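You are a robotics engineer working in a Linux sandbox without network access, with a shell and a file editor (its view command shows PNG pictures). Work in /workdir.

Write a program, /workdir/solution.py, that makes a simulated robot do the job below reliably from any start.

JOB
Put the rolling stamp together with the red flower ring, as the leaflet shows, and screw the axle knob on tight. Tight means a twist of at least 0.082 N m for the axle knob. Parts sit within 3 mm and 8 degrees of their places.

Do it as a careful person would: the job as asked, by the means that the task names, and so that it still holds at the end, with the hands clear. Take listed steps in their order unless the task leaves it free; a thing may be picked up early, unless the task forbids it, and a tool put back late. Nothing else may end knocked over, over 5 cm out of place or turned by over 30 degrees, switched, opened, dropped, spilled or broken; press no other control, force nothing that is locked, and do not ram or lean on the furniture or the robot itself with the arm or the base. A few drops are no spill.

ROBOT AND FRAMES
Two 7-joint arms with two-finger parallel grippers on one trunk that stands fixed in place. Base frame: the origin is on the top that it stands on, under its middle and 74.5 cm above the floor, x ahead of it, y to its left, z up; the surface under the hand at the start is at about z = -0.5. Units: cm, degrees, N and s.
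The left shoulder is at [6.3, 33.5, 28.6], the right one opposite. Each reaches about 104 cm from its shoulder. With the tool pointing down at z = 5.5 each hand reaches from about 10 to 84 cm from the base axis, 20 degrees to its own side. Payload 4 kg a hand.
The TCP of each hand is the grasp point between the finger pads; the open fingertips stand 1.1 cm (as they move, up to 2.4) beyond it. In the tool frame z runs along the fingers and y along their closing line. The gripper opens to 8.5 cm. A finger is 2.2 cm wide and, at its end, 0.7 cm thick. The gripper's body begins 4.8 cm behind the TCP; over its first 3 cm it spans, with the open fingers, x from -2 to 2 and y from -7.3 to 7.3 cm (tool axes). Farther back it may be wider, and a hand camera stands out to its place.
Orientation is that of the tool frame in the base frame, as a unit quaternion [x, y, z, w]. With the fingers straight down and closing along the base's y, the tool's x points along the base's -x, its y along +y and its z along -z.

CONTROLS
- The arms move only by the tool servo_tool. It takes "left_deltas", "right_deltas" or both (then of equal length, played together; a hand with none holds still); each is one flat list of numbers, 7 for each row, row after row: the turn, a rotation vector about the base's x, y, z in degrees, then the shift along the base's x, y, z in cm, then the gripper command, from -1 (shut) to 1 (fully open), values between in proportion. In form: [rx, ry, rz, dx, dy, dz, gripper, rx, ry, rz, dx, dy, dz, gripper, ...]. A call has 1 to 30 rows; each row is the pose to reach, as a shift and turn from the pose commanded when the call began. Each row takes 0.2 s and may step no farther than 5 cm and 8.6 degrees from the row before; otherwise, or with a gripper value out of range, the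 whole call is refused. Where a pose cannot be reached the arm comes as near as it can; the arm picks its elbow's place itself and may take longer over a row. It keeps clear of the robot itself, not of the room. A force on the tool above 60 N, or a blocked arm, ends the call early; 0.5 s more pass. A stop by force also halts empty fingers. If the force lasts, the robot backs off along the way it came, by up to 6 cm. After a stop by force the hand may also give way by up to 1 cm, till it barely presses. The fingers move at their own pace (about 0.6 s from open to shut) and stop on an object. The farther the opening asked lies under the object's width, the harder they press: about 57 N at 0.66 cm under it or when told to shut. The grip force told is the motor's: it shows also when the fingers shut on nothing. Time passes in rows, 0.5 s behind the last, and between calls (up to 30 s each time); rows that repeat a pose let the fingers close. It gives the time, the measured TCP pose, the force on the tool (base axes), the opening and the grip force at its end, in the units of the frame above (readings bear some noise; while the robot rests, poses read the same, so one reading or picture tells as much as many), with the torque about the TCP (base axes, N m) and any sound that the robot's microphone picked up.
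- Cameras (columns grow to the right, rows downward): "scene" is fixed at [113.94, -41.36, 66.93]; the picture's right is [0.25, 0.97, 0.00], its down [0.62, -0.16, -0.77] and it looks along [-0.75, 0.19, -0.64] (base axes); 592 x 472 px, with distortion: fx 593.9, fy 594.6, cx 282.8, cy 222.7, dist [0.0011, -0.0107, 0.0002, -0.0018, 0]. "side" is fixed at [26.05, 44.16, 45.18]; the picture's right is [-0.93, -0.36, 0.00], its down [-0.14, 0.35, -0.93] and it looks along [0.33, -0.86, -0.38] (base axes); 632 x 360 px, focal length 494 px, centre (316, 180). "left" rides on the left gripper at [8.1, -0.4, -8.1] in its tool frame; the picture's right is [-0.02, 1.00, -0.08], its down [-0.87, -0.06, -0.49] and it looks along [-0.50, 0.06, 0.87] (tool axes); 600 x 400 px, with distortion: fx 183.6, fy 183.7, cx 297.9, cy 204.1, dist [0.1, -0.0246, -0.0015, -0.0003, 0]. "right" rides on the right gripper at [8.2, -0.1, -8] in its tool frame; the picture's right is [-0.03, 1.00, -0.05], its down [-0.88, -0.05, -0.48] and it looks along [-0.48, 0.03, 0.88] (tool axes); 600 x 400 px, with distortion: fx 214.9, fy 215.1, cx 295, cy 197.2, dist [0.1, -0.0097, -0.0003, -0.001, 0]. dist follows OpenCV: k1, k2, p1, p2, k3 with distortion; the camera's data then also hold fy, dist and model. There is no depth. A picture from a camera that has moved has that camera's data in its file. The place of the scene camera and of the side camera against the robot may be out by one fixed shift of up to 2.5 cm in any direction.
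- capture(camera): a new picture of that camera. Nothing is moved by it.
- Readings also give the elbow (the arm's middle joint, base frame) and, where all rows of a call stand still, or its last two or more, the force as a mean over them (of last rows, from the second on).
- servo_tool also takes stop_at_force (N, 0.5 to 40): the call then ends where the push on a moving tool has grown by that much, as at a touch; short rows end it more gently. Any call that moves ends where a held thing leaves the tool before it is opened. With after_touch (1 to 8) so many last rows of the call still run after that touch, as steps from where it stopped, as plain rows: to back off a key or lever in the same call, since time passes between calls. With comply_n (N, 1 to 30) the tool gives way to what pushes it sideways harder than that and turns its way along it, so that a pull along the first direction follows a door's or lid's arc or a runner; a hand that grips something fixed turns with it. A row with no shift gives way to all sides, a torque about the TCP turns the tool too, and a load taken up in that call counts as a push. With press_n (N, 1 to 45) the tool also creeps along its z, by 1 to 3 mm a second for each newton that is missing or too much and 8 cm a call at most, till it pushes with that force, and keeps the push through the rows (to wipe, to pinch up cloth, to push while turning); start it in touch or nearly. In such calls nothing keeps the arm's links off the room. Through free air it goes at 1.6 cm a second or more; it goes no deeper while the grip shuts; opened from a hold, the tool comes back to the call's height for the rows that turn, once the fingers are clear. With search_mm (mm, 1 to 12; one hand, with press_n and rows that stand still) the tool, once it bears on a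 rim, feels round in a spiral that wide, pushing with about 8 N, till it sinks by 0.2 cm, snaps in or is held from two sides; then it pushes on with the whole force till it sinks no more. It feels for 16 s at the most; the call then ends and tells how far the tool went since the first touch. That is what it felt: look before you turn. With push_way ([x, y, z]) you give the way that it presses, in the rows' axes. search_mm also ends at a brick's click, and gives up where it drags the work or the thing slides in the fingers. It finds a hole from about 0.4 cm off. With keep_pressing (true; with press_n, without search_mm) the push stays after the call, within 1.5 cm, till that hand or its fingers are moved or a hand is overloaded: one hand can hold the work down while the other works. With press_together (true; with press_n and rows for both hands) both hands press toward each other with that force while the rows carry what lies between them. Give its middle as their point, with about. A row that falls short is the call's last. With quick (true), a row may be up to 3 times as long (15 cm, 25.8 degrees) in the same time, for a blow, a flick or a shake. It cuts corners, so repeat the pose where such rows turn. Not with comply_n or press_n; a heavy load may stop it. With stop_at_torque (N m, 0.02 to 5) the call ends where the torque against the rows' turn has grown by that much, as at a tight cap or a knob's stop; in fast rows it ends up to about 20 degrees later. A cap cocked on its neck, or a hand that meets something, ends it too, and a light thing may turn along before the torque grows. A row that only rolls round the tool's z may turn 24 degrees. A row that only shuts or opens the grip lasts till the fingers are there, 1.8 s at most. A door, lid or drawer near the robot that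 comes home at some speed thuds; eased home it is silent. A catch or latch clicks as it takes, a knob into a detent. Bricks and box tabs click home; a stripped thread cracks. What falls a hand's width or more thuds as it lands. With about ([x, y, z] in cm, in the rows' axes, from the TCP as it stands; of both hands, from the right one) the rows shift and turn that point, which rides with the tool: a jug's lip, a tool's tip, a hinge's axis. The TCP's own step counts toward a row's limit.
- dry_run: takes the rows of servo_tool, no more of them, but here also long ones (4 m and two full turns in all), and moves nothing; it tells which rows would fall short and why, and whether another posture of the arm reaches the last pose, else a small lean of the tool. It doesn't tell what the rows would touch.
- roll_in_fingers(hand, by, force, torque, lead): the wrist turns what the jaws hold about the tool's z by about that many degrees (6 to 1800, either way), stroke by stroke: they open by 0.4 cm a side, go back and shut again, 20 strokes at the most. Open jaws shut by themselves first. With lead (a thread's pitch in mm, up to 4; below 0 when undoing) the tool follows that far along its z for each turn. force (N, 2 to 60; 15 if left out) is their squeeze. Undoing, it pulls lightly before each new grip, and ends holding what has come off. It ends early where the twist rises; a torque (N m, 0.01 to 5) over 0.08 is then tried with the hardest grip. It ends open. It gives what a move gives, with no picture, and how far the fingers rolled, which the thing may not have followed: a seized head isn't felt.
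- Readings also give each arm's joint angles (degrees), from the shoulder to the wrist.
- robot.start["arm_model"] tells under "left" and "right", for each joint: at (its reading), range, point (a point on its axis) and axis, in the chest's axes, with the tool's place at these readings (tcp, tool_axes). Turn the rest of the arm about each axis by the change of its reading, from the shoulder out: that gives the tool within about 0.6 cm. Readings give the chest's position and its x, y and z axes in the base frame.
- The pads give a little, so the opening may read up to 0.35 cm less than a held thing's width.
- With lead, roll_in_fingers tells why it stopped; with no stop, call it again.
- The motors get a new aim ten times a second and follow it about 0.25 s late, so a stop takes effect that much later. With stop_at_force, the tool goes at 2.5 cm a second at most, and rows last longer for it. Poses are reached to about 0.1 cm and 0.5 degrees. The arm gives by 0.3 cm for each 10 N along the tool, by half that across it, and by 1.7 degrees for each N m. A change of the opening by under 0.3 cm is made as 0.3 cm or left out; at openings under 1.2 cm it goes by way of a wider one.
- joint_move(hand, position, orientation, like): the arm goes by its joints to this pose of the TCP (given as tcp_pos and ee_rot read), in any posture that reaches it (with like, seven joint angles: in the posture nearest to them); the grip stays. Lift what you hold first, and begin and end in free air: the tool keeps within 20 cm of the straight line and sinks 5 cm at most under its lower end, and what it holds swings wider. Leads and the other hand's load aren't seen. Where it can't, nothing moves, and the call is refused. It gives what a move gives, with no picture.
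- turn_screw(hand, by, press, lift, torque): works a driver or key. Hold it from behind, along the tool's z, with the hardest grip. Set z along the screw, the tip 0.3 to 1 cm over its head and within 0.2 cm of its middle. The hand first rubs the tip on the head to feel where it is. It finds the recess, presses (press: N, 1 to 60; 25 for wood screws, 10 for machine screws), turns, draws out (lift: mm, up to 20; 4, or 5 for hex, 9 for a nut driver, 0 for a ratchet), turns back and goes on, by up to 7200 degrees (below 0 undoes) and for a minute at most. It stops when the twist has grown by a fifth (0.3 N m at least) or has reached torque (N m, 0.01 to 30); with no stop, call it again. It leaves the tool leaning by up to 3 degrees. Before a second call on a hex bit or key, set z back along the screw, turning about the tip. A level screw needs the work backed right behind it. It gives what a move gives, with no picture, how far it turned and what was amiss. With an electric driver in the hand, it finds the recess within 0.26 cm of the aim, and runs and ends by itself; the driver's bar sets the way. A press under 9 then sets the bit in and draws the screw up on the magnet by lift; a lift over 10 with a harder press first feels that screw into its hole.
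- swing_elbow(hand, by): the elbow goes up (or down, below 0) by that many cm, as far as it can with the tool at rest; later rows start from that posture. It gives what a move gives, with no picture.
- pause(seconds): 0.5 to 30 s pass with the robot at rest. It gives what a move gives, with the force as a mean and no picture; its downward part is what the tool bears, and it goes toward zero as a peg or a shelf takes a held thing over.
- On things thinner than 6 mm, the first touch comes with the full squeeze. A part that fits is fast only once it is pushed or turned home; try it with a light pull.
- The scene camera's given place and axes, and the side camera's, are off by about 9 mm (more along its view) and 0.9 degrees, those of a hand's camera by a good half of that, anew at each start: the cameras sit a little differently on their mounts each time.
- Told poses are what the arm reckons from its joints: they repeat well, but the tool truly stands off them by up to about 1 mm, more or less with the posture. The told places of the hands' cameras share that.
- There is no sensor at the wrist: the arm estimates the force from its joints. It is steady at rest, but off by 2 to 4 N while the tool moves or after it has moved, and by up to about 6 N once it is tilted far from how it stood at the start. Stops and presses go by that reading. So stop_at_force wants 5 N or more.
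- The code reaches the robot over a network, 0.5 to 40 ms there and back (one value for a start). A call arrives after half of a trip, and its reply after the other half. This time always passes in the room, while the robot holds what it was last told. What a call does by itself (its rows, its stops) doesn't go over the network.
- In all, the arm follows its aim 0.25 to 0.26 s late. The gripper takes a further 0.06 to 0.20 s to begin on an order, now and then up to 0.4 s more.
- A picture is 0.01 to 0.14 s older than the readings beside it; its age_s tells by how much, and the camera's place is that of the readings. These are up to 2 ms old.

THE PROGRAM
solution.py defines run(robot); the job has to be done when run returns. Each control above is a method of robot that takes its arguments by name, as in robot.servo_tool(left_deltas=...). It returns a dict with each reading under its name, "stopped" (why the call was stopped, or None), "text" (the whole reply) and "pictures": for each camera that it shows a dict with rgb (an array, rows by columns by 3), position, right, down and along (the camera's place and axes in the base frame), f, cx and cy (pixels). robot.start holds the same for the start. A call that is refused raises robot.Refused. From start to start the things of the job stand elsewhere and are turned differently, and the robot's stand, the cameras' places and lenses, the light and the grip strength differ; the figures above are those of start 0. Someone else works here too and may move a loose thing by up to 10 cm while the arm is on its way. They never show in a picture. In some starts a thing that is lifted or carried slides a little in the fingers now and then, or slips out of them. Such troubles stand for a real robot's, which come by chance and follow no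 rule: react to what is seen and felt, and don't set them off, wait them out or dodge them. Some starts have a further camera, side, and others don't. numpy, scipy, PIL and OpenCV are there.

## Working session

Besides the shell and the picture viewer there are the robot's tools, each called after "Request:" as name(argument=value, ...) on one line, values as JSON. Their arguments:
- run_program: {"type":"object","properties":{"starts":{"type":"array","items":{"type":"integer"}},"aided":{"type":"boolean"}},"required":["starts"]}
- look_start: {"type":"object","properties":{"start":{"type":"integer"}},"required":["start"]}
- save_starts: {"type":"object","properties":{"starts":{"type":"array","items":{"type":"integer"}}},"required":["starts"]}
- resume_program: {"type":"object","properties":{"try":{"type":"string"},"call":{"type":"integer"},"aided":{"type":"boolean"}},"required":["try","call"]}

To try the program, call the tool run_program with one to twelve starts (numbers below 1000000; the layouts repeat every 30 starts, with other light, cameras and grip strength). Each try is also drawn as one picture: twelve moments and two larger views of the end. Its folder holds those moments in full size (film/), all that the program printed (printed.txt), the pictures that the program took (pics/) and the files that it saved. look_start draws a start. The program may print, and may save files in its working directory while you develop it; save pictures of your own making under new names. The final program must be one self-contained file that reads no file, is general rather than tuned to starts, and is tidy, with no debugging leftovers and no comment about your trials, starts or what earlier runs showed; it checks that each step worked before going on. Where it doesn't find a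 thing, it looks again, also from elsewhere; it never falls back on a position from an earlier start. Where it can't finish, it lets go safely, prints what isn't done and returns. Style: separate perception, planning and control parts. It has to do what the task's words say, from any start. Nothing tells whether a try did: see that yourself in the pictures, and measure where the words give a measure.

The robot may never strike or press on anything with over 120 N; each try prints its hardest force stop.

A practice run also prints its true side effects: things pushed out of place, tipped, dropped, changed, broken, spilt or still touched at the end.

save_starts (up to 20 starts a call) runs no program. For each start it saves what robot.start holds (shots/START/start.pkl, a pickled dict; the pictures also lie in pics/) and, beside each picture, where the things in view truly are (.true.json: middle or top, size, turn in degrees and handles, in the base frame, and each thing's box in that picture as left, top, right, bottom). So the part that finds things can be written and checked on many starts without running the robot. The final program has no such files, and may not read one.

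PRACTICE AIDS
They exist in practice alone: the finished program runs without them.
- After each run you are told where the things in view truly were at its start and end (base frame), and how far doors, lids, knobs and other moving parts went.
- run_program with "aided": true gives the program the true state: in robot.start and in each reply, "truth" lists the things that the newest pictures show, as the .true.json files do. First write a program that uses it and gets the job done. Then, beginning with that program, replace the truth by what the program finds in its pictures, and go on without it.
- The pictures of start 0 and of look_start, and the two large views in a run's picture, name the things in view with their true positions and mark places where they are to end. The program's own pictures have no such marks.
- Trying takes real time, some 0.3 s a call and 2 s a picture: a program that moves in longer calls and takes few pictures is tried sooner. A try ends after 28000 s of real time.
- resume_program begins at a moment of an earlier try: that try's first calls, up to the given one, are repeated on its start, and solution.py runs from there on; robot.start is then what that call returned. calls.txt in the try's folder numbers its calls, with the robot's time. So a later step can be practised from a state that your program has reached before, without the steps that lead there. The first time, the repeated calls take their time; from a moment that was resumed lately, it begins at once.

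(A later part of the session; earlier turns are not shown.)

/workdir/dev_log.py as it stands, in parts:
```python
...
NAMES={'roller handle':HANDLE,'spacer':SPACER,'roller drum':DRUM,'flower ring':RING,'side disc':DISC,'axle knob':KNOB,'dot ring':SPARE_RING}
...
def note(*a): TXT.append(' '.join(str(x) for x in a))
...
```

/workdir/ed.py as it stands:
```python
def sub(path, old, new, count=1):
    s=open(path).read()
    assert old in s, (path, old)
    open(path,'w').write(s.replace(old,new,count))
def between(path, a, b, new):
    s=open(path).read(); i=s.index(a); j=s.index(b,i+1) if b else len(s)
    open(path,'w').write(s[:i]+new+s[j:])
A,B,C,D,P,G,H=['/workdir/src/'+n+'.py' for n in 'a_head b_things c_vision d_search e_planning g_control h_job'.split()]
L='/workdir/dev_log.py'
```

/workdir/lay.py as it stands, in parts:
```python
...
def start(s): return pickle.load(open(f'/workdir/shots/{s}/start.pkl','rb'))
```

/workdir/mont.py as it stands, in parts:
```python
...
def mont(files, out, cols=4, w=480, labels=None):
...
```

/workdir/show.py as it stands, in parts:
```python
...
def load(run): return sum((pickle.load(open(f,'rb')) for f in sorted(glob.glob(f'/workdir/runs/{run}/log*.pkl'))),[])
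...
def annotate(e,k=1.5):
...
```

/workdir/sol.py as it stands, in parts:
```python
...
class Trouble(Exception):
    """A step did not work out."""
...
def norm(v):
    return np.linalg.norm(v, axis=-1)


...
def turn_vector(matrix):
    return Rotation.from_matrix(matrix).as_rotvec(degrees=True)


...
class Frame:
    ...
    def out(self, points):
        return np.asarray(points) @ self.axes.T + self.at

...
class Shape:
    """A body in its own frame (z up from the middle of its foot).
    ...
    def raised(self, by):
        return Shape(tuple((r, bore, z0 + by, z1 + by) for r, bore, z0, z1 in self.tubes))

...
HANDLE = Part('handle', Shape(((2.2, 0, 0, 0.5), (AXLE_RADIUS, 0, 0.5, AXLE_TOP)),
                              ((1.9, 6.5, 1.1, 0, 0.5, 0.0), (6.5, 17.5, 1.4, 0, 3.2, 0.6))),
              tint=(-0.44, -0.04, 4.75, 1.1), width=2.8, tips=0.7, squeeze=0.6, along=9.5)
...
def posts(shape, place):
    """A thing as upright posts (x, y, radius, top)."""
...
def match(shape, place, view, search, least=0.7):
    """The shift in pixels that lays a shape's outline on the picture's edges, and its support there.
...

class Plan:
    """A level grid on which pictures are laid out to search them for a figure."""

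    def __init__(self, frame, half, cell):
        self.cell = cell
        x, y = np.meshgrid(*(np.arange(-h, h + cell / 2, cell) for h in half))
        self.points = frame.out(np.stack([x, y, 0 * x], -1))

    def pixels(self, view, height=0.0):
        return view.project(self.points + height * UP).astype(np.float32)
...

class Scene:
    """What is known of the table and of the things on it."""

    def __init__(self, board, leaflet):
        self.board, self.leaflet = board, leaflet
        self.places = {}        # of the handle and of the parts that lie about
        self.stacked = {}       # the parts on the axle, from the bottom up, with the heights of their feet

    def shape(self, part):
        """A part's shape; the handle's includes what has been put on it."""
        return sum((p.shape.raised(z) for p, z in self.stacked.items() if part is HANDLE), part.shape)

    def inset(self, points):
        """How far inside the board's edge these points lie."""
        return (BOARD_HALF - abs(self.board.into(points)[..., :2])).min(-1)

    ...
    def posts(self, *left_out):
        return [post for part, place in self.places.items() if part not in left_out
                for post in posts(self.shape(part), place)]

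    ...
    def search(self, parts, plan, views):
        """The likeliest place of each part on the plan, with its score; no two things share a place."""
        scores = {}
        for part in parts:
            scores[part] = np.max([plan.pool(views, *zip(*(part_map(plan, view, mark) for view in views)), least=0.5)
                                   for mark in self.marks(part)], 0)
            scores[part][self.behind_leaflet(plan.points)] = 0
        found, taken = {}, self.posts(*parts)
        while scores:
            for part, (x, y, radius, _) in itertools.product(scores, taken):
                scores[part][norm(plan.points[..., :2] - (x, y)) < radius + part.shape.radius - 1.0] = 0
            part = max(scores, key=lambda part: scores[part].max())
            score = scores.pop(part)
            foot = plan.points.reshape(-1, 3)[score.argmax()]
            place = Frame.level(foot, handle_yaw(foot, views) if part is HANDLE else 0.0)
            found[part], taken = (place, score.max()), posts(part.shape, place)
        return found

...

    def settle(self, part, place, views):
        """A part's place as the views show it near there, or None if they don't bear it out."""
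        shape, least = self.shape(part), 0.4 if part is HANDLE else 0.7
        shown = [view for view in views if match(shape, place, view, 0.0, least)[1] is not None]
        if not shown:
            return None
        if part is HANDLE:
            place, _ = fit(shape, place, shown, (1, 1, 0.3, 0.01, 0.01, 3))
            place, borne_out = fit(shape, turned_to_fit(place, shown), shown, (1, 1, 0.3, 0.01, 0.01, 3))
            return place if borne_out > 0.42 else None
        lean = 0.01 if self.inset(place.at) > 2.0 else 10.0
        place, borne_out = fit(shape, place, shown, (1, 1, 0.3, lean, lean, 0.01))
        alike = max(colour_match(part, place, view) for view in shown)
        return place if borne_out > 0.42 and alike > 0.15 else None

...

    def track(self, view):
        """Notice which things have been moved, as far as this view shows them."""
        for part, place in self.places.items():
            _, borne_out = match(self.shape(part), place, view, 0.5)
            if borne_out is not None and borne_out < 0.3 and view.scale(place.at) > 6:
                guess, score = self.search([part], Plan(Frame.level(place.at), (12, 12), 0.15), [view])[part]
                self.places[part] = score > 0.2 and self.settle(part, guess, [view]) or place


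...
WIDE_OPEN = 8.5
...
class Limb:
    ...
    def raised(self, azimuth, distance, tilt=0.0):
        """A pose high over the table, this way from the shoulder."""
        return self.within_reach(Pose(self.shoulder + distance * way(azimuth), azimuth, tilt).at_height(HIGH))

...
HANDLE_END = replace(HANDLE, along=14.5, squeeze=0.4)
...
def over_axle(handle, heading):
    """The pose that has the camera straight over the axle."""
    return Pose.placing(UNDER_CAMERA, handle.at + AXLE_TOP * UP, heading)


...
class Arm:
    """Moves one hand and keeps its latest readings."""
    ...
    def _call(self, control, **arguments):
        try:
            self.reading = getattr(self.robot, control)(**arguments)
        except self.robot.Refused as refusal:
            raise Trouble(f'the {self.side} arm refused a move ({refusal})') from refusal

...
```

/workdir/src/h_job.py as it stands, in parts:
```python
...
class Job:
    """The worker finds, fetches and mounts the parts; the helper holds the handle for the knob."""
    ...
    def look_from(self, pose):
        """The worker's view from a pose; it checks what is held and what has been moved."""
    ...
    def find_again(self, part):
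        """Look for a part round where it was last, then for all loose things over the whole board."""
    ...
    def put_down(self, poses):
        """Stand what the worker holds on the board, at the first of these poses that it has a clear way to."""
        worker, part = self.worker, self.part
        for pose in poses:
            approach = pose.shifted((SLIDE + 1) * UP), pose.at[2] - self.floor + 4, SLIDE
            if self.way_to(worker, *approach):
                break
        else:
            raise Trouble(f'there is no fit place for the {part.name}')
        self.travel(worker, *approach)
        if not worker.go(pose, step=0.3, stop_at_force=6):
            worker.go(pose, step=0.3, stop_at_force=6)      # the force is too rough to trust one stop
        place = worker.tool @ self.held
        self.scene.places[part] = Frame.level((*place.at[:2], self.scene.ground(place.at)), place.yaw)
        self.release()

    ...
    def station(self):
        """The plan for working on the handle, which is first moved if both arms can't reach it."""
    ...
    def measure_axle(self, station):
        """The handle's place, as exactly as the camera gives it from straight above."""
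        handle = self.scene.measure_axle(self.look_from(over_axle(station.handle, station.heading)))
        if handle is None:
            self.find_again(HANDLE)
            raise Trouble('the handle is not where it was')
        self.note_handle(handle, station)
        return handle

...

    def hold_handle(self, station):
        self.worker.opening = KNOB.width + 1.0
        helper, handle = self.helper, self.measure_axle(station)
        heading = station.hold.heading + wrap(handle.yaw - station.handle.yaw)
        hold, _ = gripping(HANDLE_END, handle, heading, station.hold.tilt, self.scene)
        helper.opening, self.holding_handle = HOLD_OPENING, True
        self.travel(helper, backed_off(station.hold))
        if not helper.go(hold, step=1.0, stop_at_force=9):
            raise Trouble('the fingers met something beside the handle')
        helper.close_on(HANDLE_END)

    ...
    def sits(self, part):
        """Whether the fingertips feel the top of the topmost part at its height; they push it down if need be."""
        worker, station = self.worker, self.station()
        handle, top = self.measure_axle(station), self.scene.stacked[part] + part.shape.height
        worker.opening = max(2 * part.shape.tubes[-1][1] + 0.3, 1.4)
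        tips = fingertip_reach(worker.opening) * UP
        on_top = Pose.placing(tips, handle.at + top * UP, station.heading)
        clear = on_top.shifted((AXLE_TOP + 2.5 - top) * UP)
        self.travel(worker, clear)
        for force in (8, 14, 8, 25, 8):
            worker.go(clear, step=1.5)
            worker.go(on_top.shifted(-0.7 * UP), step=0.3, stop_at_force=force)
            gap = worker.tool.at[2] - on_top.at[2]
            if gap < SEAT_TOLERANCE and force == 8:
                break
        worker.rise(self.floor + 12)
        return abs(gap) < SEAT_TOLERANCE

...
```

```bash
cd /workdir && export OMP_NUM_THREADS=1 && python - <<'E'
from ed import *
sub(D,"""            for part, (x, y, radius, _) in itertools.product(scores, taken):
                scores[part][norm(plan.points[..., :2] - (x, y)) < radius + part.shape.radius - 1.0] = 0
""","""            for part, (x, y, radius, top) in itertools.product(scores, taken):
                if top > self.board.at[2] + LEDGE:
                    scores[part][norm(plan.points[..., :2] - (x, y)) < radius + part.shape.radius - 1.0] = 0
""")
sub(D,"""class Scene:
""","""class Scene:
""")
sub(D,"""class Plan:
""","""LEDGE = 0.7     # a part may stand on the edge of another thing that is lower than this


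class Plan:
""")
sub(D,"""        lean = 0.01 if self.inset(place.at) > 2.0 else 10.0
""","""        lean = 10.0 if self.may_lean(part, place) else 0.01
""")
sub(D,"""    def settle(self, part, place, views):""",'''    def may_lean(self, part, place):
        """Whether a part at this place may rest on the board's edge or on another thing."""
        return self.inset(place.at) < 2.0 or any(norm(place.at[:2] - (x, y)) < radius + part.shape.radius
                                                 for x, y, radius, _ in self.posts(part))

    def settle(self, part, place, views):''')
sub(D,"""    def track(self, view):""",'''    def round_axle(self, part, view):
        """Whether a view down the axle shows the part's rim round it."""
        rim = Shape(tuple((r, 0, *heights) for r, _, *heights in part.shape.tubes)).raised(self.stacked[part])
        return match(rim, self.places[HANDLE], view, 0.15, least=0.0)[1] > 0.3

    def track(self, view):''')
sub(H,"""        handle = self.scene.measure_axle(self.look_from(over_axle(station.handle, station.heading)))
""","""        self.axle_view = self.look_from(over_axle(station.handle, station.heading))
        handle = self.scene.measure_axle(self.axle_view)
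""")
E
grep -n "measure_axle" src/h_job.py; cat dev_skew.py
```

```text
257:    def measure_axle(self, station):
260:        handle = self.scene.measure_axle(self.axle_view)
275:        helper, handle = self.helper, self.measure_axle(station)
304:        worker, part, handle = self.worker, self.part, self.measure_axle(station)
331:        handle, top = self.measure_axle(station), self.scene.stacked[part] + part.shape.height
367:        self.measure_axle(station)
_lw=lengthwise
def lengthwise(limb,handle,part,tilts=GRIP_TILTS,skews=(0,)):
    r=_lw(limb,handle,part,tilts,skews)
    if len(skews)>1 and len(tilts)>1 and limb.distance(handle.out((9.5,0,0)))>50:
        r=_lw(limb,handle,part,(30,37,-30,-37),(30,-30))+[(c+40,h,t) for c,h,t in r]
    return r
```

```bash
cd /workdir && export OMP_NUM_THREADS=1 && python - <<'E'
from ed import *
between(H,"    def measure_axle(self, station):","    def hold_handle(self, station):",'''    def look_down_axle(self, station):
        """The handle's place, as exactly as the camera gives it from straight above, and that view."""
        view = self.look_from(over_axle(station.handle, station.heading))
        handle = self.scene.measure_axle(view)
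        if handle is None:
            self.find_again(HANDLE)
            raise Trouble('the handle is not where it was')
        self.scene.places[HANDLE] = handle
        ends = (0, 0, 0), (HANDLE_END.along, 0, 0)
        if norm(handle.out(ends) - station.handle.out(ends)).max() > 1.5:
            raise Trouble('the handle has been moved')
        return handle, view

''')
sub(H,"""        helper, handle = self.helper, self.measure_axle(station)
""","""        helper, (handle, _) = self.helper, self.look_down_axle(station)
""")
sub(H,"""        worker, part, handle = self.worker, self.part, self.measure_axle(station)
""","""        worker, part = self.worker, self.part
        handle, _ = self.look_down_axle(station)
""")
sub(H,'''        """Whether the fingertips feel the top of the topmost part at its height; they push it down if need be."""
        worker, station = self.worker, self.station()
        handle, top = self.measure_axle(station), self.scene.stacked[part] + part.shape.height
''','''        """Whether the topmost part is seen round the axle and felt at its height; it is pushed down if need be."""
        worker, station = self.worker, self.station()
        handle, view = self.look_down_axle(station)
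        if not self.scene.round_axle(part, view):
            return False
        top = self.scene.stacked[part] + part.shape.height
''')
sub(H,"""        self.measure_axle(station)
""","""        self.look_down_axle(station)
""")
E
sed -n 255,285p src/h_job.py; cat build.py; cat > dev_drop.py <<'E'
_follow=Arm.follow; DROPPED=set(); RNG=[None]
def _drop(self,poses,settle=1,**k):
    j=JOB[0]; poses=list(poses)
    if RNG[0] is None: RNG[0]=np.random.default_rng(int(abs(self.robot.start['pictures']['scene']['rgb'].astype(int).sum()))%100000)
    names=[f.name for f in traceback.extract_stack()]
    if self is j.worker and j.part and j.part is not HANDLE and j.part not in DROPPED and 'thread_on' in names and 'travel' in names and ('look_down_axle' not in names or RNG[0].random()<0.65):
        DROPPED.add(j.part); chunk=(poses+[poses[-1]]*3)[:30]; k0=int(RNG[0].integers(1 if len(poses)>1 else 0,min(len(poses),27)))
        rows=[[*turn_vector(f.axes@self.aim.axes.T),*(f.at-self.aim.at),np.clip((self.opening if i<k0 else j.part.width+0.5)/WIDE_OPEN*2-1,-1,1)] for i,f in enumerate(p.frame for p in chunk)][:k0+4]
        self._call('servo_tool',**{f'{self.side}_deltas':np.ravel(rows).tolist()}); self.pose=chunk[len(rows)-1]; self.aim=self.pose.frame; self.opening=j.part.width+0.5
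        self._call('pause',seconds=3); r=self.robot.r.capture(camera='scene'); self.robot.n+=1
        t=[t for t in r['truth'] if NAMES.get(t['name']) is j.part]
        print('DROP',j.part.name,'z %.0f'%chunk[k0+1].at[2],t and (t[0]['tilt'],round(t[0]['foot_top_z'][0]-j.floor,1)))
        raise Trouble('x')
    return _follow(self,poses,settle,**k)
Arm.follow=_drop
Job.tighten_knob=lambda self: print('END')
_print2=print; _said=set()
def print(*a):
    s=' '.join(map(str,a))
    if s.startswith('x;') or s in _said or s.endswith('not on the axle; trying again'): note('PRINT',s)
    else: _print2(s)
    _said.add(s)
E
cat dev_log.py dev_drop.py > dev_both.py; python build.py dev_both.py; python -c "import solution"
```

```text
        raise Trouble('there is no place where both hands reach the handle')

    def look_down_axle(self, station):
        """The handle's place, as exactly as the camera gives it from straight above, and that view."""
        view = self.look_from(over_axle(station.handle, station.heading))
        handle = self.scene.measure_axle(view)
        if handle is None:
            self.find_again(HANDLE)
            raise Trouble('the handle is not where it was')
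        self.scene.places[HANDLE] = handle
        ends = (0, 0, 0), (HANDLE_END.along, 0, 0)
        if norm(handle.out(ends) - station.handle.out(ends)).max() > 1.5:
            raise Trouble('the handle has been moved')
        return handle, view

    def hold_handle(self, station):
        self.worker.opening = KNOB.width + 1.0
        helper, (handle, _) = self.helper, self.look_down_axle(station)
        heading = station.hold.heading + wrap(handle.yaw - station.handle.yaw)
        hold, _ = gripping(HANDLE_END, handle, heading, station.hold.tilt, self.scene)
        helper.opening, self.holding_handle = HOLD_OPENING, True
        self.travel(helper, backed_off(station.hold))
        if not helper.go(hold, step=1.0, stop_at_force=9):
            raise Trouble('the fingers met something beside the handle')
        helper.close_on(HANDLE_END)

    def free_handle(self):
        helper = self.helper
        if helper.pose.at[2] < self.floor + 8:
            helper.set_jaws(HOLD_OPENING)
            helper.go(backed_off(helper.pose), step=1.5)
import glob,sys
def source(upto='z'):
    return ''.join(open(f).read() for f in sorted(glob.glob('/workdir/src/[a-z]_*.py')) if f.split('/')[-1][0]<=upto)
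if __name__=='__main__':
    s=source()
    if len(sys.argv)>1: s+=''.join('\n\n'+open('/workdir/'+a).read() for a in sys.argv[1:])
    open('/workdir/solution.py','w').write(s); open('/workdir/sol.py','w').write(source())
```

Request:
run_program(starts=[153,100,101,102,103,104,107,108,109,112,113,114], aided=true)

```text
start 153: the program ran to its end; ended at 703 s after 416 calls; force stops 0; side effects: none; picture: runs/041_start153/film.png
truly, at the start (base frame, cm): roller handle middle [40.8, 49.2, 3.2], turned -108.0 degrees; spacer middle [52.5, 39.4, 0.4], turned 163.0 degrees; roller drum middle [53.2, 59.1, 1.4], turned 58.0 degrees; flower ring middle [16.4, 38.3, 1.2], turned -14.0 degrees; side disc middle [28.0, 31.7, 0.5], turned 61.0 degrees; axle knob middle [19.2, 45.8, 0.5], turned 59.0 degrees; project board middle [42.4, 47.7, -0.5], turned -151.0 degrees; dot ring middle [60.7, 49.7, 1.2], turned -151.0 degrees; rolling stamp leaflet middle [63.0, 23.2, 12.4], turned -147.0 degrees
truly, at the end (base frame, cm): roller handle middle [40.8, 49.3, 3.2], turned -108.0 degrees; spacer middle [43.1, 56.6, 0.9], turned -162.0 degrees; roller drum middle [43.2, 56.6, 2.9], turned 48.0 degrees; flower ring middle [43.2, 56.6, 3.1], turned -14.0 degrees; side disc middle [42.4, 46.1, 2.3], turned 77.0 degrees; axle knob middle [19.2, 45.7, 0.5], turned 59.0 degrees; project board middle [42.4, 47.7, -0.5], turned -151.0 degrees; dot ring middle [60.7, 49.7, 1.2], turned -151.0 degrees; rolling stamp leaflet middle [63.0, 23.2, 12.4], turned -147.0 degrees
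DROP spacer z 9 (0, np.float64(0.0))
DROP drum z 13 (0, np.float64(0.0))
DROP flower ring z 16 (0, np.float64(0.0))
DROP side disc z 14 (69, np.float64(-0.5))
the side disc was not found; trying again
the side disc was not found. Not done: putting on the side disc, putting on the axle knob, screwing the axle knob tight.
calls 416 pics 133 clock 703.3 real 795

start 100: the program ran to its end; ended at 712 s after 441 calls; force stops 0; side effects: none; picture: runs/041_start100/film.png
truly, at the start (base frame, cm): roller handle middle [46.0, -15.2, 3.3], turned 22.0 degrees; spacer middle [65.6, -30.6, 0.5], turned 28.0 degrees; roller drum middle [65.1, -20.9, 1.5], turned -79.0 degrees; flower ring middle [45.2, -34.1, 1.3], turned -94.0 degrees; side disc middle [30.6, -22.3, 0.6], turned 168.0 degrees; axle knob middle [71.2, -37.7, 0.6], turned 122.0 degrees; rolling stamp leaflet middle [32.3, -48.9, 12.6], turned 133.0 degrees; dot ring middle [62.1, -43.5, 1.3], turned 140.0 degrees; project board middle [53.5, -27.2, -0.4], turned 140.0 degrees
truly, at the end (base frame, cm): roller handle middle [44.4, -15.3, 3.3], turned 37.0 degrees; spacer middle [38.3, -20.0, 1.0], turned -67.0 degrees; roller drum middle [38.4, -19.9, 3.0], turned -141.0 degrees; flower ring middle [38.3, -20.0, 3.2], turned -176.0 degrees; side disc middle [35.4, -17.8, 2.5], turned -141.0 degrees; axle knob middle [71.2, -37.7, 0.6], turned 122.0 degrees; rolling stamp leaflet middle [32.3, -48.9, 12.6], turned 133.0 degrees; dot ring middle [62.1, -43.5, 1.3], turned 140.0 degrees; project board middle [53.5, -27.2, -0.4], turned 140.0 degrees
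DROP spacer z 11 (180, np.float64(0.0))
DROP drum z 12 (7, np.float64(0.0))
DROP flower ring z 14 (158, np.float64(-1.0))
the right hand did not arrive (None); trying again
DROP side disc z 11 (77, np.float64(-1.0))
the right hand did not arrive (None). Not done: putting on the side disc, putting on the axle knob, screwing the axle knob tight.
calls 441 pics 112 clock 711.8 real 797

start 101: the program ran to its end; ended at 570 s after 359 calls; force stops 0; side effects: none; picture: runs/041_start101/film.png
truly, at the start (base frame, cm): roller handle middle [60.6, -5.8, 3.8], turned -132.0 degrees; spacer middle [85.8, -18.7, 1.0], turned 36.0 degrees; roller drum middle [67.1, -22.1, 2.0], turned 153.0 degrees; flower ring middle [48.5, 2.5, 1.8], turned 110.0 degrees; side disc middle [43.6, -3.9, 1.1], turned -137.0 degrees; axle knob middle [82.8, -16.2, 1.1], turned -141.0 degrees; rolling stamp leaflet middle [41.8, -40.7, 13.0], turned 150.0 degrees; dot ring middle [75.1, -34.7, 1.8], turned 142.0 degrees; project board middle [66.0, -18.7, 0.1], turned 142.0 degrees
truly, at the end (base frame, cm): roller handle middle [58.0, -8.4, 3.8], turned -162.0 degrees; spacer middle [65.3, -5.9, 1.5], turned 42.0 degrees; roller drum middle [65.3, -6.0, 3.5], turned -117.0 degrees; flower ring middle [65.3, -5.9, 3.7], turned 84.0 degrees; side disc middle [65.3, -6.0, 5.7], turned -108.0 degrees; axle knob middle [65.3, -6.0, 7.8], turned -92.0 degrees; rolling stamp leaflet middle [41.8, -40.7, 13.0], turned 150.0 degrees
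DROP spacer z 11 (22, np.float64(-0.0))
DROP drum z 13 (0, np.float64(0.1))
DROP flower ring z 13 (0, np.float64(0.1))
DROP side disc z 10 (0, np.float64(0.1))
DROP axle knob z 14 (0, np.float64(0.1))
END
calls 359 pics 101 clock 569.6 real 729

start 102: the program ran to its end; ended at 575 s after 353 calls; force stops 0; side effects: none; picture: runs/041_start102/film.png
truly, at the start (base frame, cm): roller handle middle [44.2, 20.8, 3.9], turned -114.0 degrees; spacer middle [53.3, 25.0, 1.1], turned 77.0 degrees; roller drum middle [64.9, 29.6, 2.1], turned -15.0 degrees; flower ring middle [17.0, 21.9, 1.9], turned 84.0 degrees; side disc middle [35.0, 9.3, 1.2], turned 93.0 degrees; axle knob middle [26.7, 29.5, 1.2], turned -75.0 degrees; rolling stamp leaflet middle [36.4, -12.8, 13.1], turned -169.0 degrees; project board middle [41.6, 18.3, 0.2], turned 178.0 degrees; dot ring middle [58.3, 10.7, 1.9], turned 178.0 degrees
truly, at the end (base frame, cm): roller handle middle [44.2, 20.8, 3.9], turned -114.0 degrees; spacer middle [47.3, 27.8, 1.6], turned 107.0 degrees; roller drum middle [47.4, 27.8, 3.6], turned -3.0 degrees; flower ring middle [47.4, 27.8, 3.8], turned 151.0 degrees; side disc middle [47.3, 27.8, 5.8], turned 158.0 degrees; axle knob middle [47.3, 27.8, 7.9], turned -49.0 degrees; rolling stamp leaflet middle [36.4, -12.8, 13.1], turned -169.0 degrees; project board middle [41.6, 18.3, 0.2], turned 178.0 degrees
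DROP spacer z 11 (0, np.float64(-0.0))
DROP drum z 12 (0, np.float64(1.5))
DROP flower ring z 16 (0, np.float64(-0.0))
DROP side disc z 16 (0, np.float64(-0.0))
DROP axle knob z 14 (0, np.float64(3.6))
the axle knob is out of reach; trying again
the axle knob was not found; trying again
END
calls 353 pics 108 clock 575.0 real 728

start 103: the program ran to its end; ended at 618 s after 333 calls; force stops 0; side effects: none; picture: runs/041_start103/film.png
truly, at the start (base frame, cm): roller handle middle [25.4, 51.2, 3.9], turned -147.0 degrees; spacer middle [60.8, 63.4, 1.0], turned -123.0 degrees; roller drum middle [32.5, 41.1, 2.1], turned -97.0 degrees; flower ring middle [43.1, 34.8, 1.9], turned -48.0 degrees; side disc middle [22.3, 40.2, 1.1], turned 91.0 degrees; axle knob middle [32.3, 29.9, 1.2], turned -4.0 degrees; rolling stamp leaflet middle [55.5, 15.4, 13.1], turned -150.0 degrees; project board middle [40.3, 46.0, 0.2], turned -153.0 degrees; dot ring middle [58.6, 47.6, 1.9], turned -153.0 degrees
truly, at the end (base frame, cm): roller handle middle [45.5, 51.4, 3.9], turned -117.0 degrees; spacer middle [49.0, 58.2, 1.5], turned -127.0 degrees; roller drum middle [49.0, 58.2, 3.6], turned -55.0 degrees; flower ring middle [47.8, 57.8, 5.6], turned -46.0 degrees; side disc middle [22.3, 40.2, 1.1], turned 91.0 degrees; axle knob middle [32.3, 29.9, 1.2], turned -4.0 degrees; project board middle [40.3, 46.0, 0.2], turned -153.0 degrees; dot ring middle [58.6, 47.6, 1.9], turned -153.0 degrees; rolling stamp leaflet middle [55.5, 15.4, 13.1], turned -150.0 degrees
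DROP spacer z 10 (0, np.float64(0.0))
DROP drum z 11 (0, np.float64(0.0))
DROP flower ring z 11 (41, np.float64(1.7))
the handle was not found; trying again
the handle was not found. Not done: putting on the flower ring, putting on the side disc, putting on the axle knob, screwing the axle knob tight.
calls 333 pics 124 clock 618.2 real 781

start 104: the program ran to its end; ended at 543 s after 329 calls; force stops 0; side effects: none; picture: runs/041_start104/film.png
truly, at the start (base frame, cm): roller handle middle [36.9, 45.1, 3.4], turned -91.0 degrees; spacer middle [52.8, 45.3, 0.6], turned 149.0 degrees; roller drum middle [43.6, 31.0, 1.6], turned -137.0 degrees; flower ring middle [60.4, 62.0, 1.4], turned 113.0 degrees; side disc middle [27.7, 21.0, 0.7], turned 88.0 degrees; axle knob middle [21.8, 27.8, 0.7], turned -90.0 degrees; dot ring middle [61.2, 48.3, 1.4], turned -143.0 degrees; project board middle [43.4, 43.7, -0.3], turned -143.0 degrees; rolling stamp leaflet middle [54.9, 10.7, 12.7], turned -137.0 degrees
truly, at the end (base frame, cm): roller handle middle [36.8, 45.5, 3.4], turned -112.0 degrees; spacer middle [39.7, 52.6, 1.1], turned 159.0 degrees; roller drum middle [39.6, 52.6, 3.1], turned -127.0 degrees; flower ring middle [39.6, 52.6, 3.3], turned 93.0 degrees; side disc middle [39.6, 52.6, 5.3], turned 148.0 degrees; axle knob middle [39.6, 52.6, 7.4], turned -61.0 degrees; project board middle [43.4, 43.7, -0.3], turned -143.0 degrees; rolling stamp leaflet middle [54.9, 10.7, 12.7], turned -137.0 degrees; dot ring middle [61.2, 48.3, 1.4], turned -143.0 degrees
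DROP spacer z 10 (0, np.float64(0.0))
DROP drum z 11 (0, np.float64(0.0))
DROP flower ring z 15 (0, np.float64(0.0))
DROP side disc z 14 (0, np.float64(0.0))
DROP axle knob z 11 (0, np.float64(6.6))
END
calls 329 pics 94 clock 543.5 real 688

start 107: the program ran to its end; ended at 463 s after 235 calls; force stops 0; side effects: none; picture: runs/041_start107/film.png
truly, at the start (base frame, cm): roller handle middle [44.8, 29.8, 3.7], turned -102.0 degrees; spacer middle [91.7, 44.4, 0.9], turned -67.0 degrees; roller drum middle [47.8, 12.6, 1.9], turned 21.0 degrees; flower ring middle [69.4, 28.4, 1.7], turned -138.0 degrees; side disc middle [60.1, 41.0, 1.0], turned -129.0 degrees; axle knob middle [70.7, 41.8, 1.0], turned -39.0 degrees; rolling stamp leaflet middle [64.3, 0.0, 13.0], turned -167.0 degrees
truly, at the end (base frame, cm): roller handle middle [48.6, 28.0, 3.7], turned -72.0 degrees; spacer middle [46.3, 35.3, 1.4], turned -50.0 degrees; roller drum middle [42.1, 33.8, 1.9], turned 148.0 degrees; flower ring middle [69.4, 28.4, 1.7], turned -138.0 degrees; side disc middle [60.1, 41.0, 1.0], turned -129.0 degrees; axle knob middle [70.7, 41.8, 1.0], turned -39.0 degrees; rolling stamp leaflet middle [64.3, 0.0, 13.0], turned -167.0 degrees
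DROP spacer z 11 (0, np.float64(0.5))
DROP drum z 12 (180, np.float64(-0.0))
the drum was not found; trying again
the drum was not found. Not done: putting on the drum, putting on the flower ring, putting on the side disc, putting on the axle knob, screwing the axle knob tight.
calls 235 pics 94 clock 462.9 real 646

start 108: the program ran to its end; ended at 643 s after 404 calls; force stops 0; side effects: none; picture: runs/041_start108/film.png
truly, at the start (base frame, cm): roller handle middle [50.1, 29.5, 4.0], turned -4.0 degrees; spacer middle [50.9, 8.9, 1.1], turned 154.0 degrees; roller drum middle [72.5, 25.0, 2.2], turned -122.0 degrees; flower ring middle [29.9, 20.9, 1.9], turned -74.0 degrees; side disc middle [35.0, 28.5, 1.2], turned 22.0 degrees; axle knob middle [58.4, 17.0, 1.3], turned -89.0 degrees; rolling stamp leaflet middle [54.1, -10.9, 13.2], turned -176.0 degrees; project board middle [47.7, 17.0, 0.3], turned -177.0 degrees; dot ring middle [65.1, 11.0, 1.9], turned -177.0 degrees
truly, at the end (base frame, cm): roller handle middle [39.5, 20.2, 4.0], turned -127.0 degrees; spacer middle [44.1, 26.3, 1.6], turned -174.0 degrees; roller drum middle [44.1, 26.3, 3.7], turned -99.0 degrees; flower ring middle [44.1, 26.3, 3.8], turned 44.0 degrees; side disc middle [44.1, 26.3, 5.8], turned 63.0 degrees; axle knob middle [44.1, 26.3, 7.9], turned -65.0 degrees; rolling stamp leaflet middle [54.1, -10.9, 13.2], turned -176.0 degrees
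DROP spacer z 14 (0, np.float64(-0.0))
DROP drum z 16 (16, np.float64(-0.1))
the drum is not where it is seen; trying again
DROP flower ring z 13 (0, np.float64(-0.0))
DROP side disc z 11 (0, np.float64(-0.0))
DROP axle knob z 16 (0, np.float64(-0.0))
END
calls 404 pics 118 clock 642.9 real 749

start 109: the program ran to its end; ended at 551 s after 283 calls; force stops 0; side effects: none; picture: runs/041_start109/film.png
truly, at the start (base frame, cm): roller handle middle [40.4, 22.1, 3.4], turned -31.0 degrees; spacer middle [54.9, 9.3, 0.6], turned -73.0 degrees; roller drum middle [20.7, 28.0, 1.6], turned 122.0 degrees; flower ring middle [65.3, 23.8, 1.4], turned 58.0 degrees; side disc middle [22.2, 9.3, 0.7], turned 150.0 degrees; axle knob middle [68.9, 16.8, 0.7], turned 127.0 degrees; rolling stamp leaflet middle [36.9, -11.5, 12.6], turned 170.0 degrees; project board middle [47.6, 19.3, -0.3], turned 178.0 degrees; dot ring middle [64.4, 11.8, 1.4], turned 178.0 degrees
truly, at the end (base frame, cm): roller handle middle [40.4, 22.1, 3.4], turned -31.0 degrees; spacer middle [33.8, 26.0, 1.1], turned 8.0 degrees; roller drum middle [29.5, 21.6, 1.6], turned 86.0 degrees; flower ring middle [65.3, 23.8, 1.4], turned 58.0 degrees; side disc middle [22.2, 9.3, 0.7], turned 150.0 degrees; axle knob middle [68.9, 16.8, 0.7], turned 127.0 degrees; rolling stamp leaflet middle [36.9, -11.5, 12.6], turned 170.0 degrees
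DROP spacer z 10 (0, np.float64(0.1))
DROP drum z 11 (180, np.float64(0.1))
the drum was not found; trying again
the drum was not found. Not done: putting on the drum, putting on the flower ring, putting on the side disc, putting on the axle knob, screwing the axle knob tight.
calls 283 pics 111 clock 551.0 real 725

start 112: the program ran to its end; ended at 398 s after 219 calls; force stops 0; side effects: none; picture: runs/041_start112/film.png
truly, at the start (base frame, cm): roller handle middle [64.4, -23.9, 3.1], turned 134.0 degrees; spacer middle [51.3, -4.3, 0.3], turned -63.0 degrees; roller drum middle [80.1, -27.3, 1.3], turned -179.0 degrees; flower ring middle [66.3, -15.0, 1.1], turned -3.0 degrees; side disc middle [38.3, -1.5, -0.3], turned 115.0 degrees; axle knob middle [52.7, -7.4, 0.4], turned 23.0 degrees; rolling stamp leaflet middle [35.5, -44.8, 12.3], turned 156.0 degrees; project board middle [61.1, -25.7, -0.6], turned 144.0 degrees; dot ring middle [70.9, -41.2, 1.1], turned 144.0 degrees
truly, at the end (base frame, cm): roller handle middle [64.4, -23.9, 3.1], turned 134.0 degrees; spacer middle [69.7, -29.4, 0.8], turned -162.0 degrees; roller drum middle [69.7, -29.4, 2.8], turned -148.0 degrees; flower ring middle [54.1, -27.4, 2.4], turned 179.0 degrees; side disc middle [38.3, -1.5, -0.3], turned 115.0 degrees; axle knob middle [52.7, -7.4, 0.4], turned 23.0 degrees; rolling stamp leaflet middle [35.5, -44.8, 12.3], turned 156.0 degrees; project board middle [61.1, -25.7, -0.6], turned 144.0 degrees
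DROP spacer z 10 (0, np.float64(0.5))
DROP drum z 15 (0, np.float64(0.0))
DROP flower ring z 12 (0, np.float64(3.6))
the flower ring was not found; trying again
the right hand did not arrive (None); trying again
the right hand did not arrive (None). Not done: putting on the flower ring, putting on the side disc, putting on the axle knob, screwing the axle knob tight.
calls 219 pics 71 clock 398.2 real 599

start 113: the program ran to its end; ended at 535 s after 285 calls; force stops 0; side effects: none; picture: runs/041_start113/film.png
truly, at the start (base frame, cm): roller handle middle [46.7, 45.0, 3.4], turned 99.0 degrees; spacer middle [50.5, 52.1, 0.5], turned 18.0 degrees; roller drum middle [27.3, 38.9, 1.6], turned 88.0 degrees; flower ring middle [61.8, 62.6, 1.3], turned -36.0 degrees; side disc middle [55.5, 35.9, 0.6], turned -66.0 degrees; axle knob middle [21.1, 30.0, 0.7], turned 90.0 degrees; rolling stamp leaflet middle [64.5, 16.4, 12.6], turned -157.0 degrees; project board middle [45.6, 40.3, -0.3], turned -150.0 degrees
truly, at the end (base frame, cm): roller handle middle [42.8, 30.7, 3.4], turned -127.0 degrees; spacer middle [47.4, 36.9, 1.0], turned 1.0 degrees; roller drum middle [41.7, 36.6, 1.6], turned 82.0 degrees; flower ring middle [61.8, 62.6, 1.3], turned -36.0 degrees; side disc middle [55.5, 35.9, 0.6], turned -66.0 degrees; axle knob middle [21.1, 30.0, 0.7], turned 90.0 degrees; project board middle [45.6, 40.3, -0.3], turned -150.0 degrees
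DROP spacer z 14 (0, np.float64(0.0))
DROP drum z 11 (180, np.float64(0.0))
the drum was not found; trying again
the drum was not found. Not done: putting on the drum, putting on the flower ring, putting on the side disc, putting on the axle knob, screwing the axle knob tight.
calls 285 pics 107 clock 535.2 real 703

start 114: the program ran to its end; ended at 477 s after 286 calls; force stops 0; side effects: none; picture: runs/041_start114/film.png
truly, at the start (base frame, cm): roller handle middle [62.0, -36.2, 3.1], turned -155.0 degrees; spacer middle [69.1, -38.5, 0.3], turned 158.0 degrees; roller drum middle [74.0, -43.4, 1.3], turned -19.0 degrees; flower ring middle [51.2, -15.9, 1.1], turned 11.0 degrees; side disc middle [40.6, -37.4, 0.4], turned 42.0 degrees; axle knob middle [36.5, -8.2, 0.4], turned 119.0 degrees; rolling stamp leaflet middle [28.4, -52.4, 12.3], turned 129.0 degrees; dot ring middle [55.5, -48.5, 1.1], turned 132.0 degrees; project board middle [49.4, -31.2, -0.6], turned 132.0 degrees
truly, at the end (base frame, cm): roller handle middle [57.6, -34.0, 3.1], turned 176.0 degrees; spacer middle [65.3, -34.6, 0.8], turned 177.0 degrees; roller drum middle [65.3, -34.6, 2.8], turned 116.0 degrees; flower ring middle [65.3, -34.7, 3.0], turned 39.0 degrees; side disc middle [65.3, -34.6, 5.0], turned 96.0 degrees; axle knob middle [65.3, -34.6, 7.1], turned 145.0 degrees; rolling stamp leaflet middle [28.4, -52.4, 12.3], turned 129.0 degrees; dot ring middle [55.5, -48.5, 1.1], turned 132.0 degrees; project board middle [49.4, -31.2, -0.6], turned 132.0 degrees
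DROP spacer z 10 (180, np.float64(0.0))
DROP drum z 15 (0, np.float64(0.0))
DROP flower ring z 9 (0, np.float64(0.0))
DROP side disc z 11 (0, np.float64(4.6))
DROP axle knob z 13 (0, np.float64(0.0))
END
calls 286 pics 78 clock 476.7 real 666
```

```bash
cd /workdir && for s in 100 112; do f=runs/041_start$s/trace.txt; echo == $s; grep -n -B3 "did not arrive" $f | sed -E "s/ F \[[^]]*\] T [-0-9.]*//; s/'//g" | cut -c1-130 | head -36; done; ls runs/041_start112; sed -n 205,222p runs/041_start112/calls.txt | cut -c1-300
```

```text
== 100
266-220 r t 374.0 [travel, _drop] [35.67, -12.5, 12.55] el 42.1 w 3.16 5.0  
267-221 r t 374.9 [let_go, _drop] [35.76, -12.57, 12.21] el 41.41 w 3.16 5.5  
268-222 r t 376.0 [set_jaws, _drop] [35.99, -12.65, 12.22] el 40.0 w 6.44 0.1  
269:PRINT the right hand did not arrive (None); trying again
--
379-311 pic [mount, find_again, look_round, look_from]
380-312 r t 503.6 [travel, _drop] [27.76, -12.5, 13.74] el 62.89 w 1.4 0.1  
381-313 r t 504.7 [set_jaws, _drop] [27.78, -12.49, 13.82] el 63.79 w 2.5 0.1  
382:PRINT the right hand did not arrive (None); trying again
--
404-332 pic [mount, find_again, look_round, look_from]
405-333 r t 537.3 [travel, _drop] [27.65, -12.52, 13.74] el 64.59 w 1.4 0.1  
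406-334 r t 538.4 [set_jaws, _drop] [27.65, -12.52, 13.73] el 64.21 w 2.5 0.0  
407:PRINT the right hand did not arrive (None); trying again
--
429-353 pic [mount, find_again, look_round, look_from]
430-354 r t 570.8 [travel, _drop] [27.68, -12.56, 13.68] el 64.4 w 1.4 0.0  
431-355 r t 571.9 [set_jaws, _drop] [27.72, -12.6, 13.73] el 64.4 w 2.5 0.1  
432:PRINT the right hand did not arrive (None); trying again
--
454-374 pic [mount, find_again, look_round, look_from]
455-375 r t 605.2 [travel, _drop] [27.79, -12.5, 13.79] el 63.0 w 1.4 0.0  
456-376 r t 606.3 [set_jaws, _drop] [27.8, -12.46, 13.79] el 63.0 w 2.5 0.1  
457:PRINT the right hand did not arrive (None); trying again
--
479-395 pic [mount, find_again, look_round, look_from]
480-396 r t 639.0 [travel, _drop] [27.78, -12.48, 13.73] el 63.11 w 1.4 0.1  
481-397 r t 640.1 [set_jaws, _drop] [27.74, -12.54, 13.74] el 63.5 w 2.5 0.1  
482:PRINT the right hand did not arrive (None); trying again
--
504-416 pic [mount, find_again, look_round, look_from]
505-417 r t 672.4 [travel, _drop] [27.76, -12.52, 13.66] el 64.49 w 1.4 0.0  
506-418 r t 673.5 [set_jaws, _drop] [27.76, -12.52, 13.66] el 64.29 w 2.5 0.0  
507:PRINT the right hand did not arrive (None); trying again
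--
529-437 pic [mount, find_again, look_round, look_from]
== 112
243-204 r t 376.1 [set_jaws, _drop] [65.55, -21.59, 6.72] el 53.6 w 8.16 2.9  
244-205 r t 377.1 [rise, _drop] [65.17, -21.63, 7.69] el 54.0 w 8.12 0.0  
245-206 r t 378.2 [rise, _drop] [65.18, -21.67, 11.82] el 55.89 w 8.12 0.0  
246:PRINT the right hand did not arrive (None); trying again
--
250-210 r t 384.5 [set_jaws, _drop] [65.54, -21.61, 6.77] el 53.49 w 8.16 3.0  
251-211 r t 385.5 [rise, _drop] [65.19, -21.65, 7.82] el 53.97 w 8.12 0.1  
252-212 r t 386.6 [rise, _drop] [65.25, -21.6, 11.75] el 55.9 w 8.12 0.1  
253:PRINT the right hand did not arrive (None); trying again
--
257-216 r t 392.9 [set_jaws, _drop] [65.45, -21.77, 6.56] el 53.39 w 8.2 2.7  
258-217 r t 393.9 [rise, _drop] [65.29, -21.68, 7.73] el 53.91 w 8.12 0.0  
259-218 r t 395.0 [rise, _drop] [65.21, -21.68, 11.74] el 55.79 w 8.12 0.0  
260:PRINT the right hand did not arrive (None). Not done: putting on the flower ring, putting on the side disc, putting on the axl
calls.txt
film
film.png
log00.pkl
log01.pkl
pics
printed.txt
solution.py
trace.txt
205 377.1 s servo_tool
206 378.2 s servo_tool
207 380.1 s servo_tool
208 380.1 s capture
209 381.9 s servo_tool
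210 384.5 s servo_tool
211 385.5 s servo_tool
212 386.6 s servo_tool
213 388.5 s servo_tool
214 388.5 s capture
215 390.4 s servo_tool
216 392.9 s servo_tool
217 393.9 s servo_tool
218 395.0 s servo_tool
219 398.2 s servo_tool
```

```bash
cd /workdir && export OMP_NUM_THREADS=1; f=runs/041_start100/trace.txt; awk '($1>=212 && $1<=222 || $1>=305 && $1<=313) && $1+0==$1' $f | sed -E "s/'//g" | cut -c1-140; f=runs/041_start112/trace.txt; awk '($1>=200 && $1<=210) && $1+0==$1' $f | sed -E "s/'//g" | cut -c1-140; python - <<'E'
from show import *
ims=[]
for run,ns in (('041_start100',(300,311)),('041_start112',(200,208))):
    L=[e for e in load(run) if ns[0]<=e['n']<=ns[1]]
    for e in L: print(run,e['n'],e['r']['right_joint angles'],e['r']['left_tcp_pos'],e['r']['left_elbow'],e['r']['right_elbow'])
    ims.append(annotate(L[-1])); ims.append(cv2.resize(cv2.imread(sorted(glob.glob(f'runs/{run}/film/*'))[-2]),(900,600)))
mont(ims,'v/a.png',2,750,['']*4)
E
ls runs/041_start100/film
```

```text
212 r t 365.1 [set_jaws, _drop] [29.45, -23.62, 3.16] F [-0.3, 0.9, 0.5] T 0.05 el 59.81 w 3.55 2.9  
213 r t 366.4 [set_jaws, _drop] [29.45, -23.61, 3.16] F [-0.6, 1.3, 0.7] T 0.06 el 59.81 w 3.16 5.3  
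214 pic [_run_code, mount, take_upright, take]
215 r t 367.6 [travel, lift_elbow] [29.45, -23.62, 3.16] F [0.1, 1.1, 0.2] T 0.08 el 61.7 w 3.16 4.9  
216 r t 370.2 [travel, _drop] [35.42, -12.81, 10.89] F [-0.9, -0.7, 0.5] T 0.2 el 39.29 w 3.16 4.9  
217 r t 371.1 [rise, _drop] [35.35, -12.88, 12.37] F [-1.0, 0.4, -0.7] T 0.01 el 42.4 w 3.16 5.3  
218 r t 372.0 [rise, _drop] [35.33, -12.85, 13.92] F [-1.0, 0.0, -2.3] T -0.07 el 43.4 w 3.16 5.0  
219 r t 373.1 [travel, lift_elbow] [35.35, -12.86, 13.92] F [-1.3, -0.3, -1.5] T 0.03 el 48.2 w 3.16 5.2  
220 r t 374.0 [travel, _drop] [35.67, -12.5, 12.55] F [-0.8, 0.6, 0.6] T -0.03 el 42.1 w 3.16 5.0  
221 r t 374.9 [let_go, _drop] [35.76, -12.57, 12.21] F [-1.1, 0.2, 0.8] T 0.11 el 41.41 w 3.16 5.5  
222 r t 376.0 [set_jaws, _drop] [35.99, -12.65, 12.22] F [-1.5, -0.1, 0.5] T 0.06 el 40.0 w 6.44 0.1  
305 pic [mount, find_again, look_round, look_from]
306 r t 491.3 [travel, lift_elbow] [32.08, -22.56, 15.03] F [-0.2, -0.5, -0.1] T 0.13 el 69.09 w 1.4 0.0  
307 r t 494.4 [travel, _drop] [39.06, -26.71, 15.04] F [-2.1, 1.9, -0.7] T 0.1 el 54.18 w 1.4 0.1  
308 pic [mount, find_again, look_round, look_from]
309 r t 497.2 [travel, lift_elbow] [39.1, -26.74, 15.05] F [-0.4, -0.8, -0.1] T 0.09 el 67.41 w 1.4 0.1  
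310 r t 501.1 [travel, _drop] [33.86, -10.85, 13.66] F [-0.4, -0.8, -1.5] T 0.17 el 69.2 w 1.4 0.0  
311 pic [mount, find_again, look_round, look_from]
312 r t 503.6 [travel, _drop] [27.76, -12.5, 13.74] F [-0.6, 0.4, 1.0] T 0.01 el 62.89 w 1.4 0.1  
313 r t 504.7 [set_jaws, _drop] [27.78, -12.49, 13.82] F [-0.2, 0.5, -0.1] T 0.04 el 63.79 w 2.5 0.1  
200 r t 369.0 [set_jaws, _drop] [60.68, -39.83, 14.8] F [0.7, 1.7, 1.0] T 0.0 el 60.71 w 8.53 0.0  
201 r t 371.6 [travel, _drop] [57.86, -25.32, 11.6] F [-1.4, 0.6, 1.3] T 0.09 el 60.69 w 6.92 0.1  
202 pic [take_upright, take, locate, look_from]
203 r t 373.5 [travel, _drop] [65.63, -21.81, 6.91] F [-0.9, -3.0, 11.0] T 0.09 el 53.69 w 7.0 4.9  
204 r t 376.1 [set_jaws, _drop] [65.55, -21.59, 6.72] F [2.9, 0.2, 6.0] T 0.17 el 53.6 w 8.16 2.9  
205 r t 377.1 [rise, _drop] [65.17, -21.63, 7.69] F [-0.3, 0.5, -1.2] T -0.15 el 54.0 w 8.12 0.0  
206 r t 378.2 [rise, _drop] [65.18, -21.67, 11.82] F [0.1, 0.5, -0.2] T 0.09 el 55.89 w 8.12 0.0  
207 r t 380.1 [travel, _drop] [57.9, -25.34, 11.67] F [0.1, 0.3, -0.1] T -0.05 el 60.71 w 6.92 0.1  
208 pic [take_upright, take, locate, look_from]
209 r t 381.9 [travel, _drop] [65.64, -21.81, 7.0] F [0.8, -1.8, 10.5] T 0.14 el 53.92 w 7.0 4.0  
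210 r t 384.5 [set_jaws, _drop] [65.54, -21.61, 6.77] F [2.5, 1.6, 6.0] T 0.27 el 53.49 w 8.16 3.0  
041_start100 303 [175.2, -26.8, 121.8, 121.7, 41.2, 54.2, -132.1] [39.53, 38.81, 34.03] [9.3, 32.9, 70.5] [24.52, -33.0, 66.4]
041_start100 305 [132.2, -37.1, 82.6, 139.2, 56.7, 51.9, -65.8] [39.53, 38.81, 34.04] [9.21, 32.88, 70.48] [23.5, -50.72, 62.5]
041_start100 308 [126.0, -53.4, 88.1, 121.9, 50.9, 64.7, 35.6] [39.53, 38.81, 34.03] [9.3, 32.9, 70.5] [26.6, -59.38, 54.18]
041_start100 311 [176.5, -15.6, 135.4, 138.3, 48.2, 14.7, -44.7] [39.53, 38.81, 34.03] [9.3, 32.92, 70.48] [17.01, -31.99, 69.2]
041_start112 202 [17.0, 40.1, 14.4, 86.4, -11.2, 54.9, 26.6] [39.23, 40.18, 34.0] [9.1, 33.09, 70.49] [32.18, -25.6, 60.69]
041_start112 208 [16.8, 40.0, 14.3, 86.3, -11.2, 55.1, 26.9] [39.24, 40.17, 34.0] [9.1, 33.09, 70.49] [32.2, -25.7, 60.71]
00_0s.png
01_45s.png
02_104s.png
03_131s.png
04_154s.png
05_194s.png
06_251s.png
07_297s.png
08_373s.png
09_462s.png
10_580s.png
11_712s.png
```

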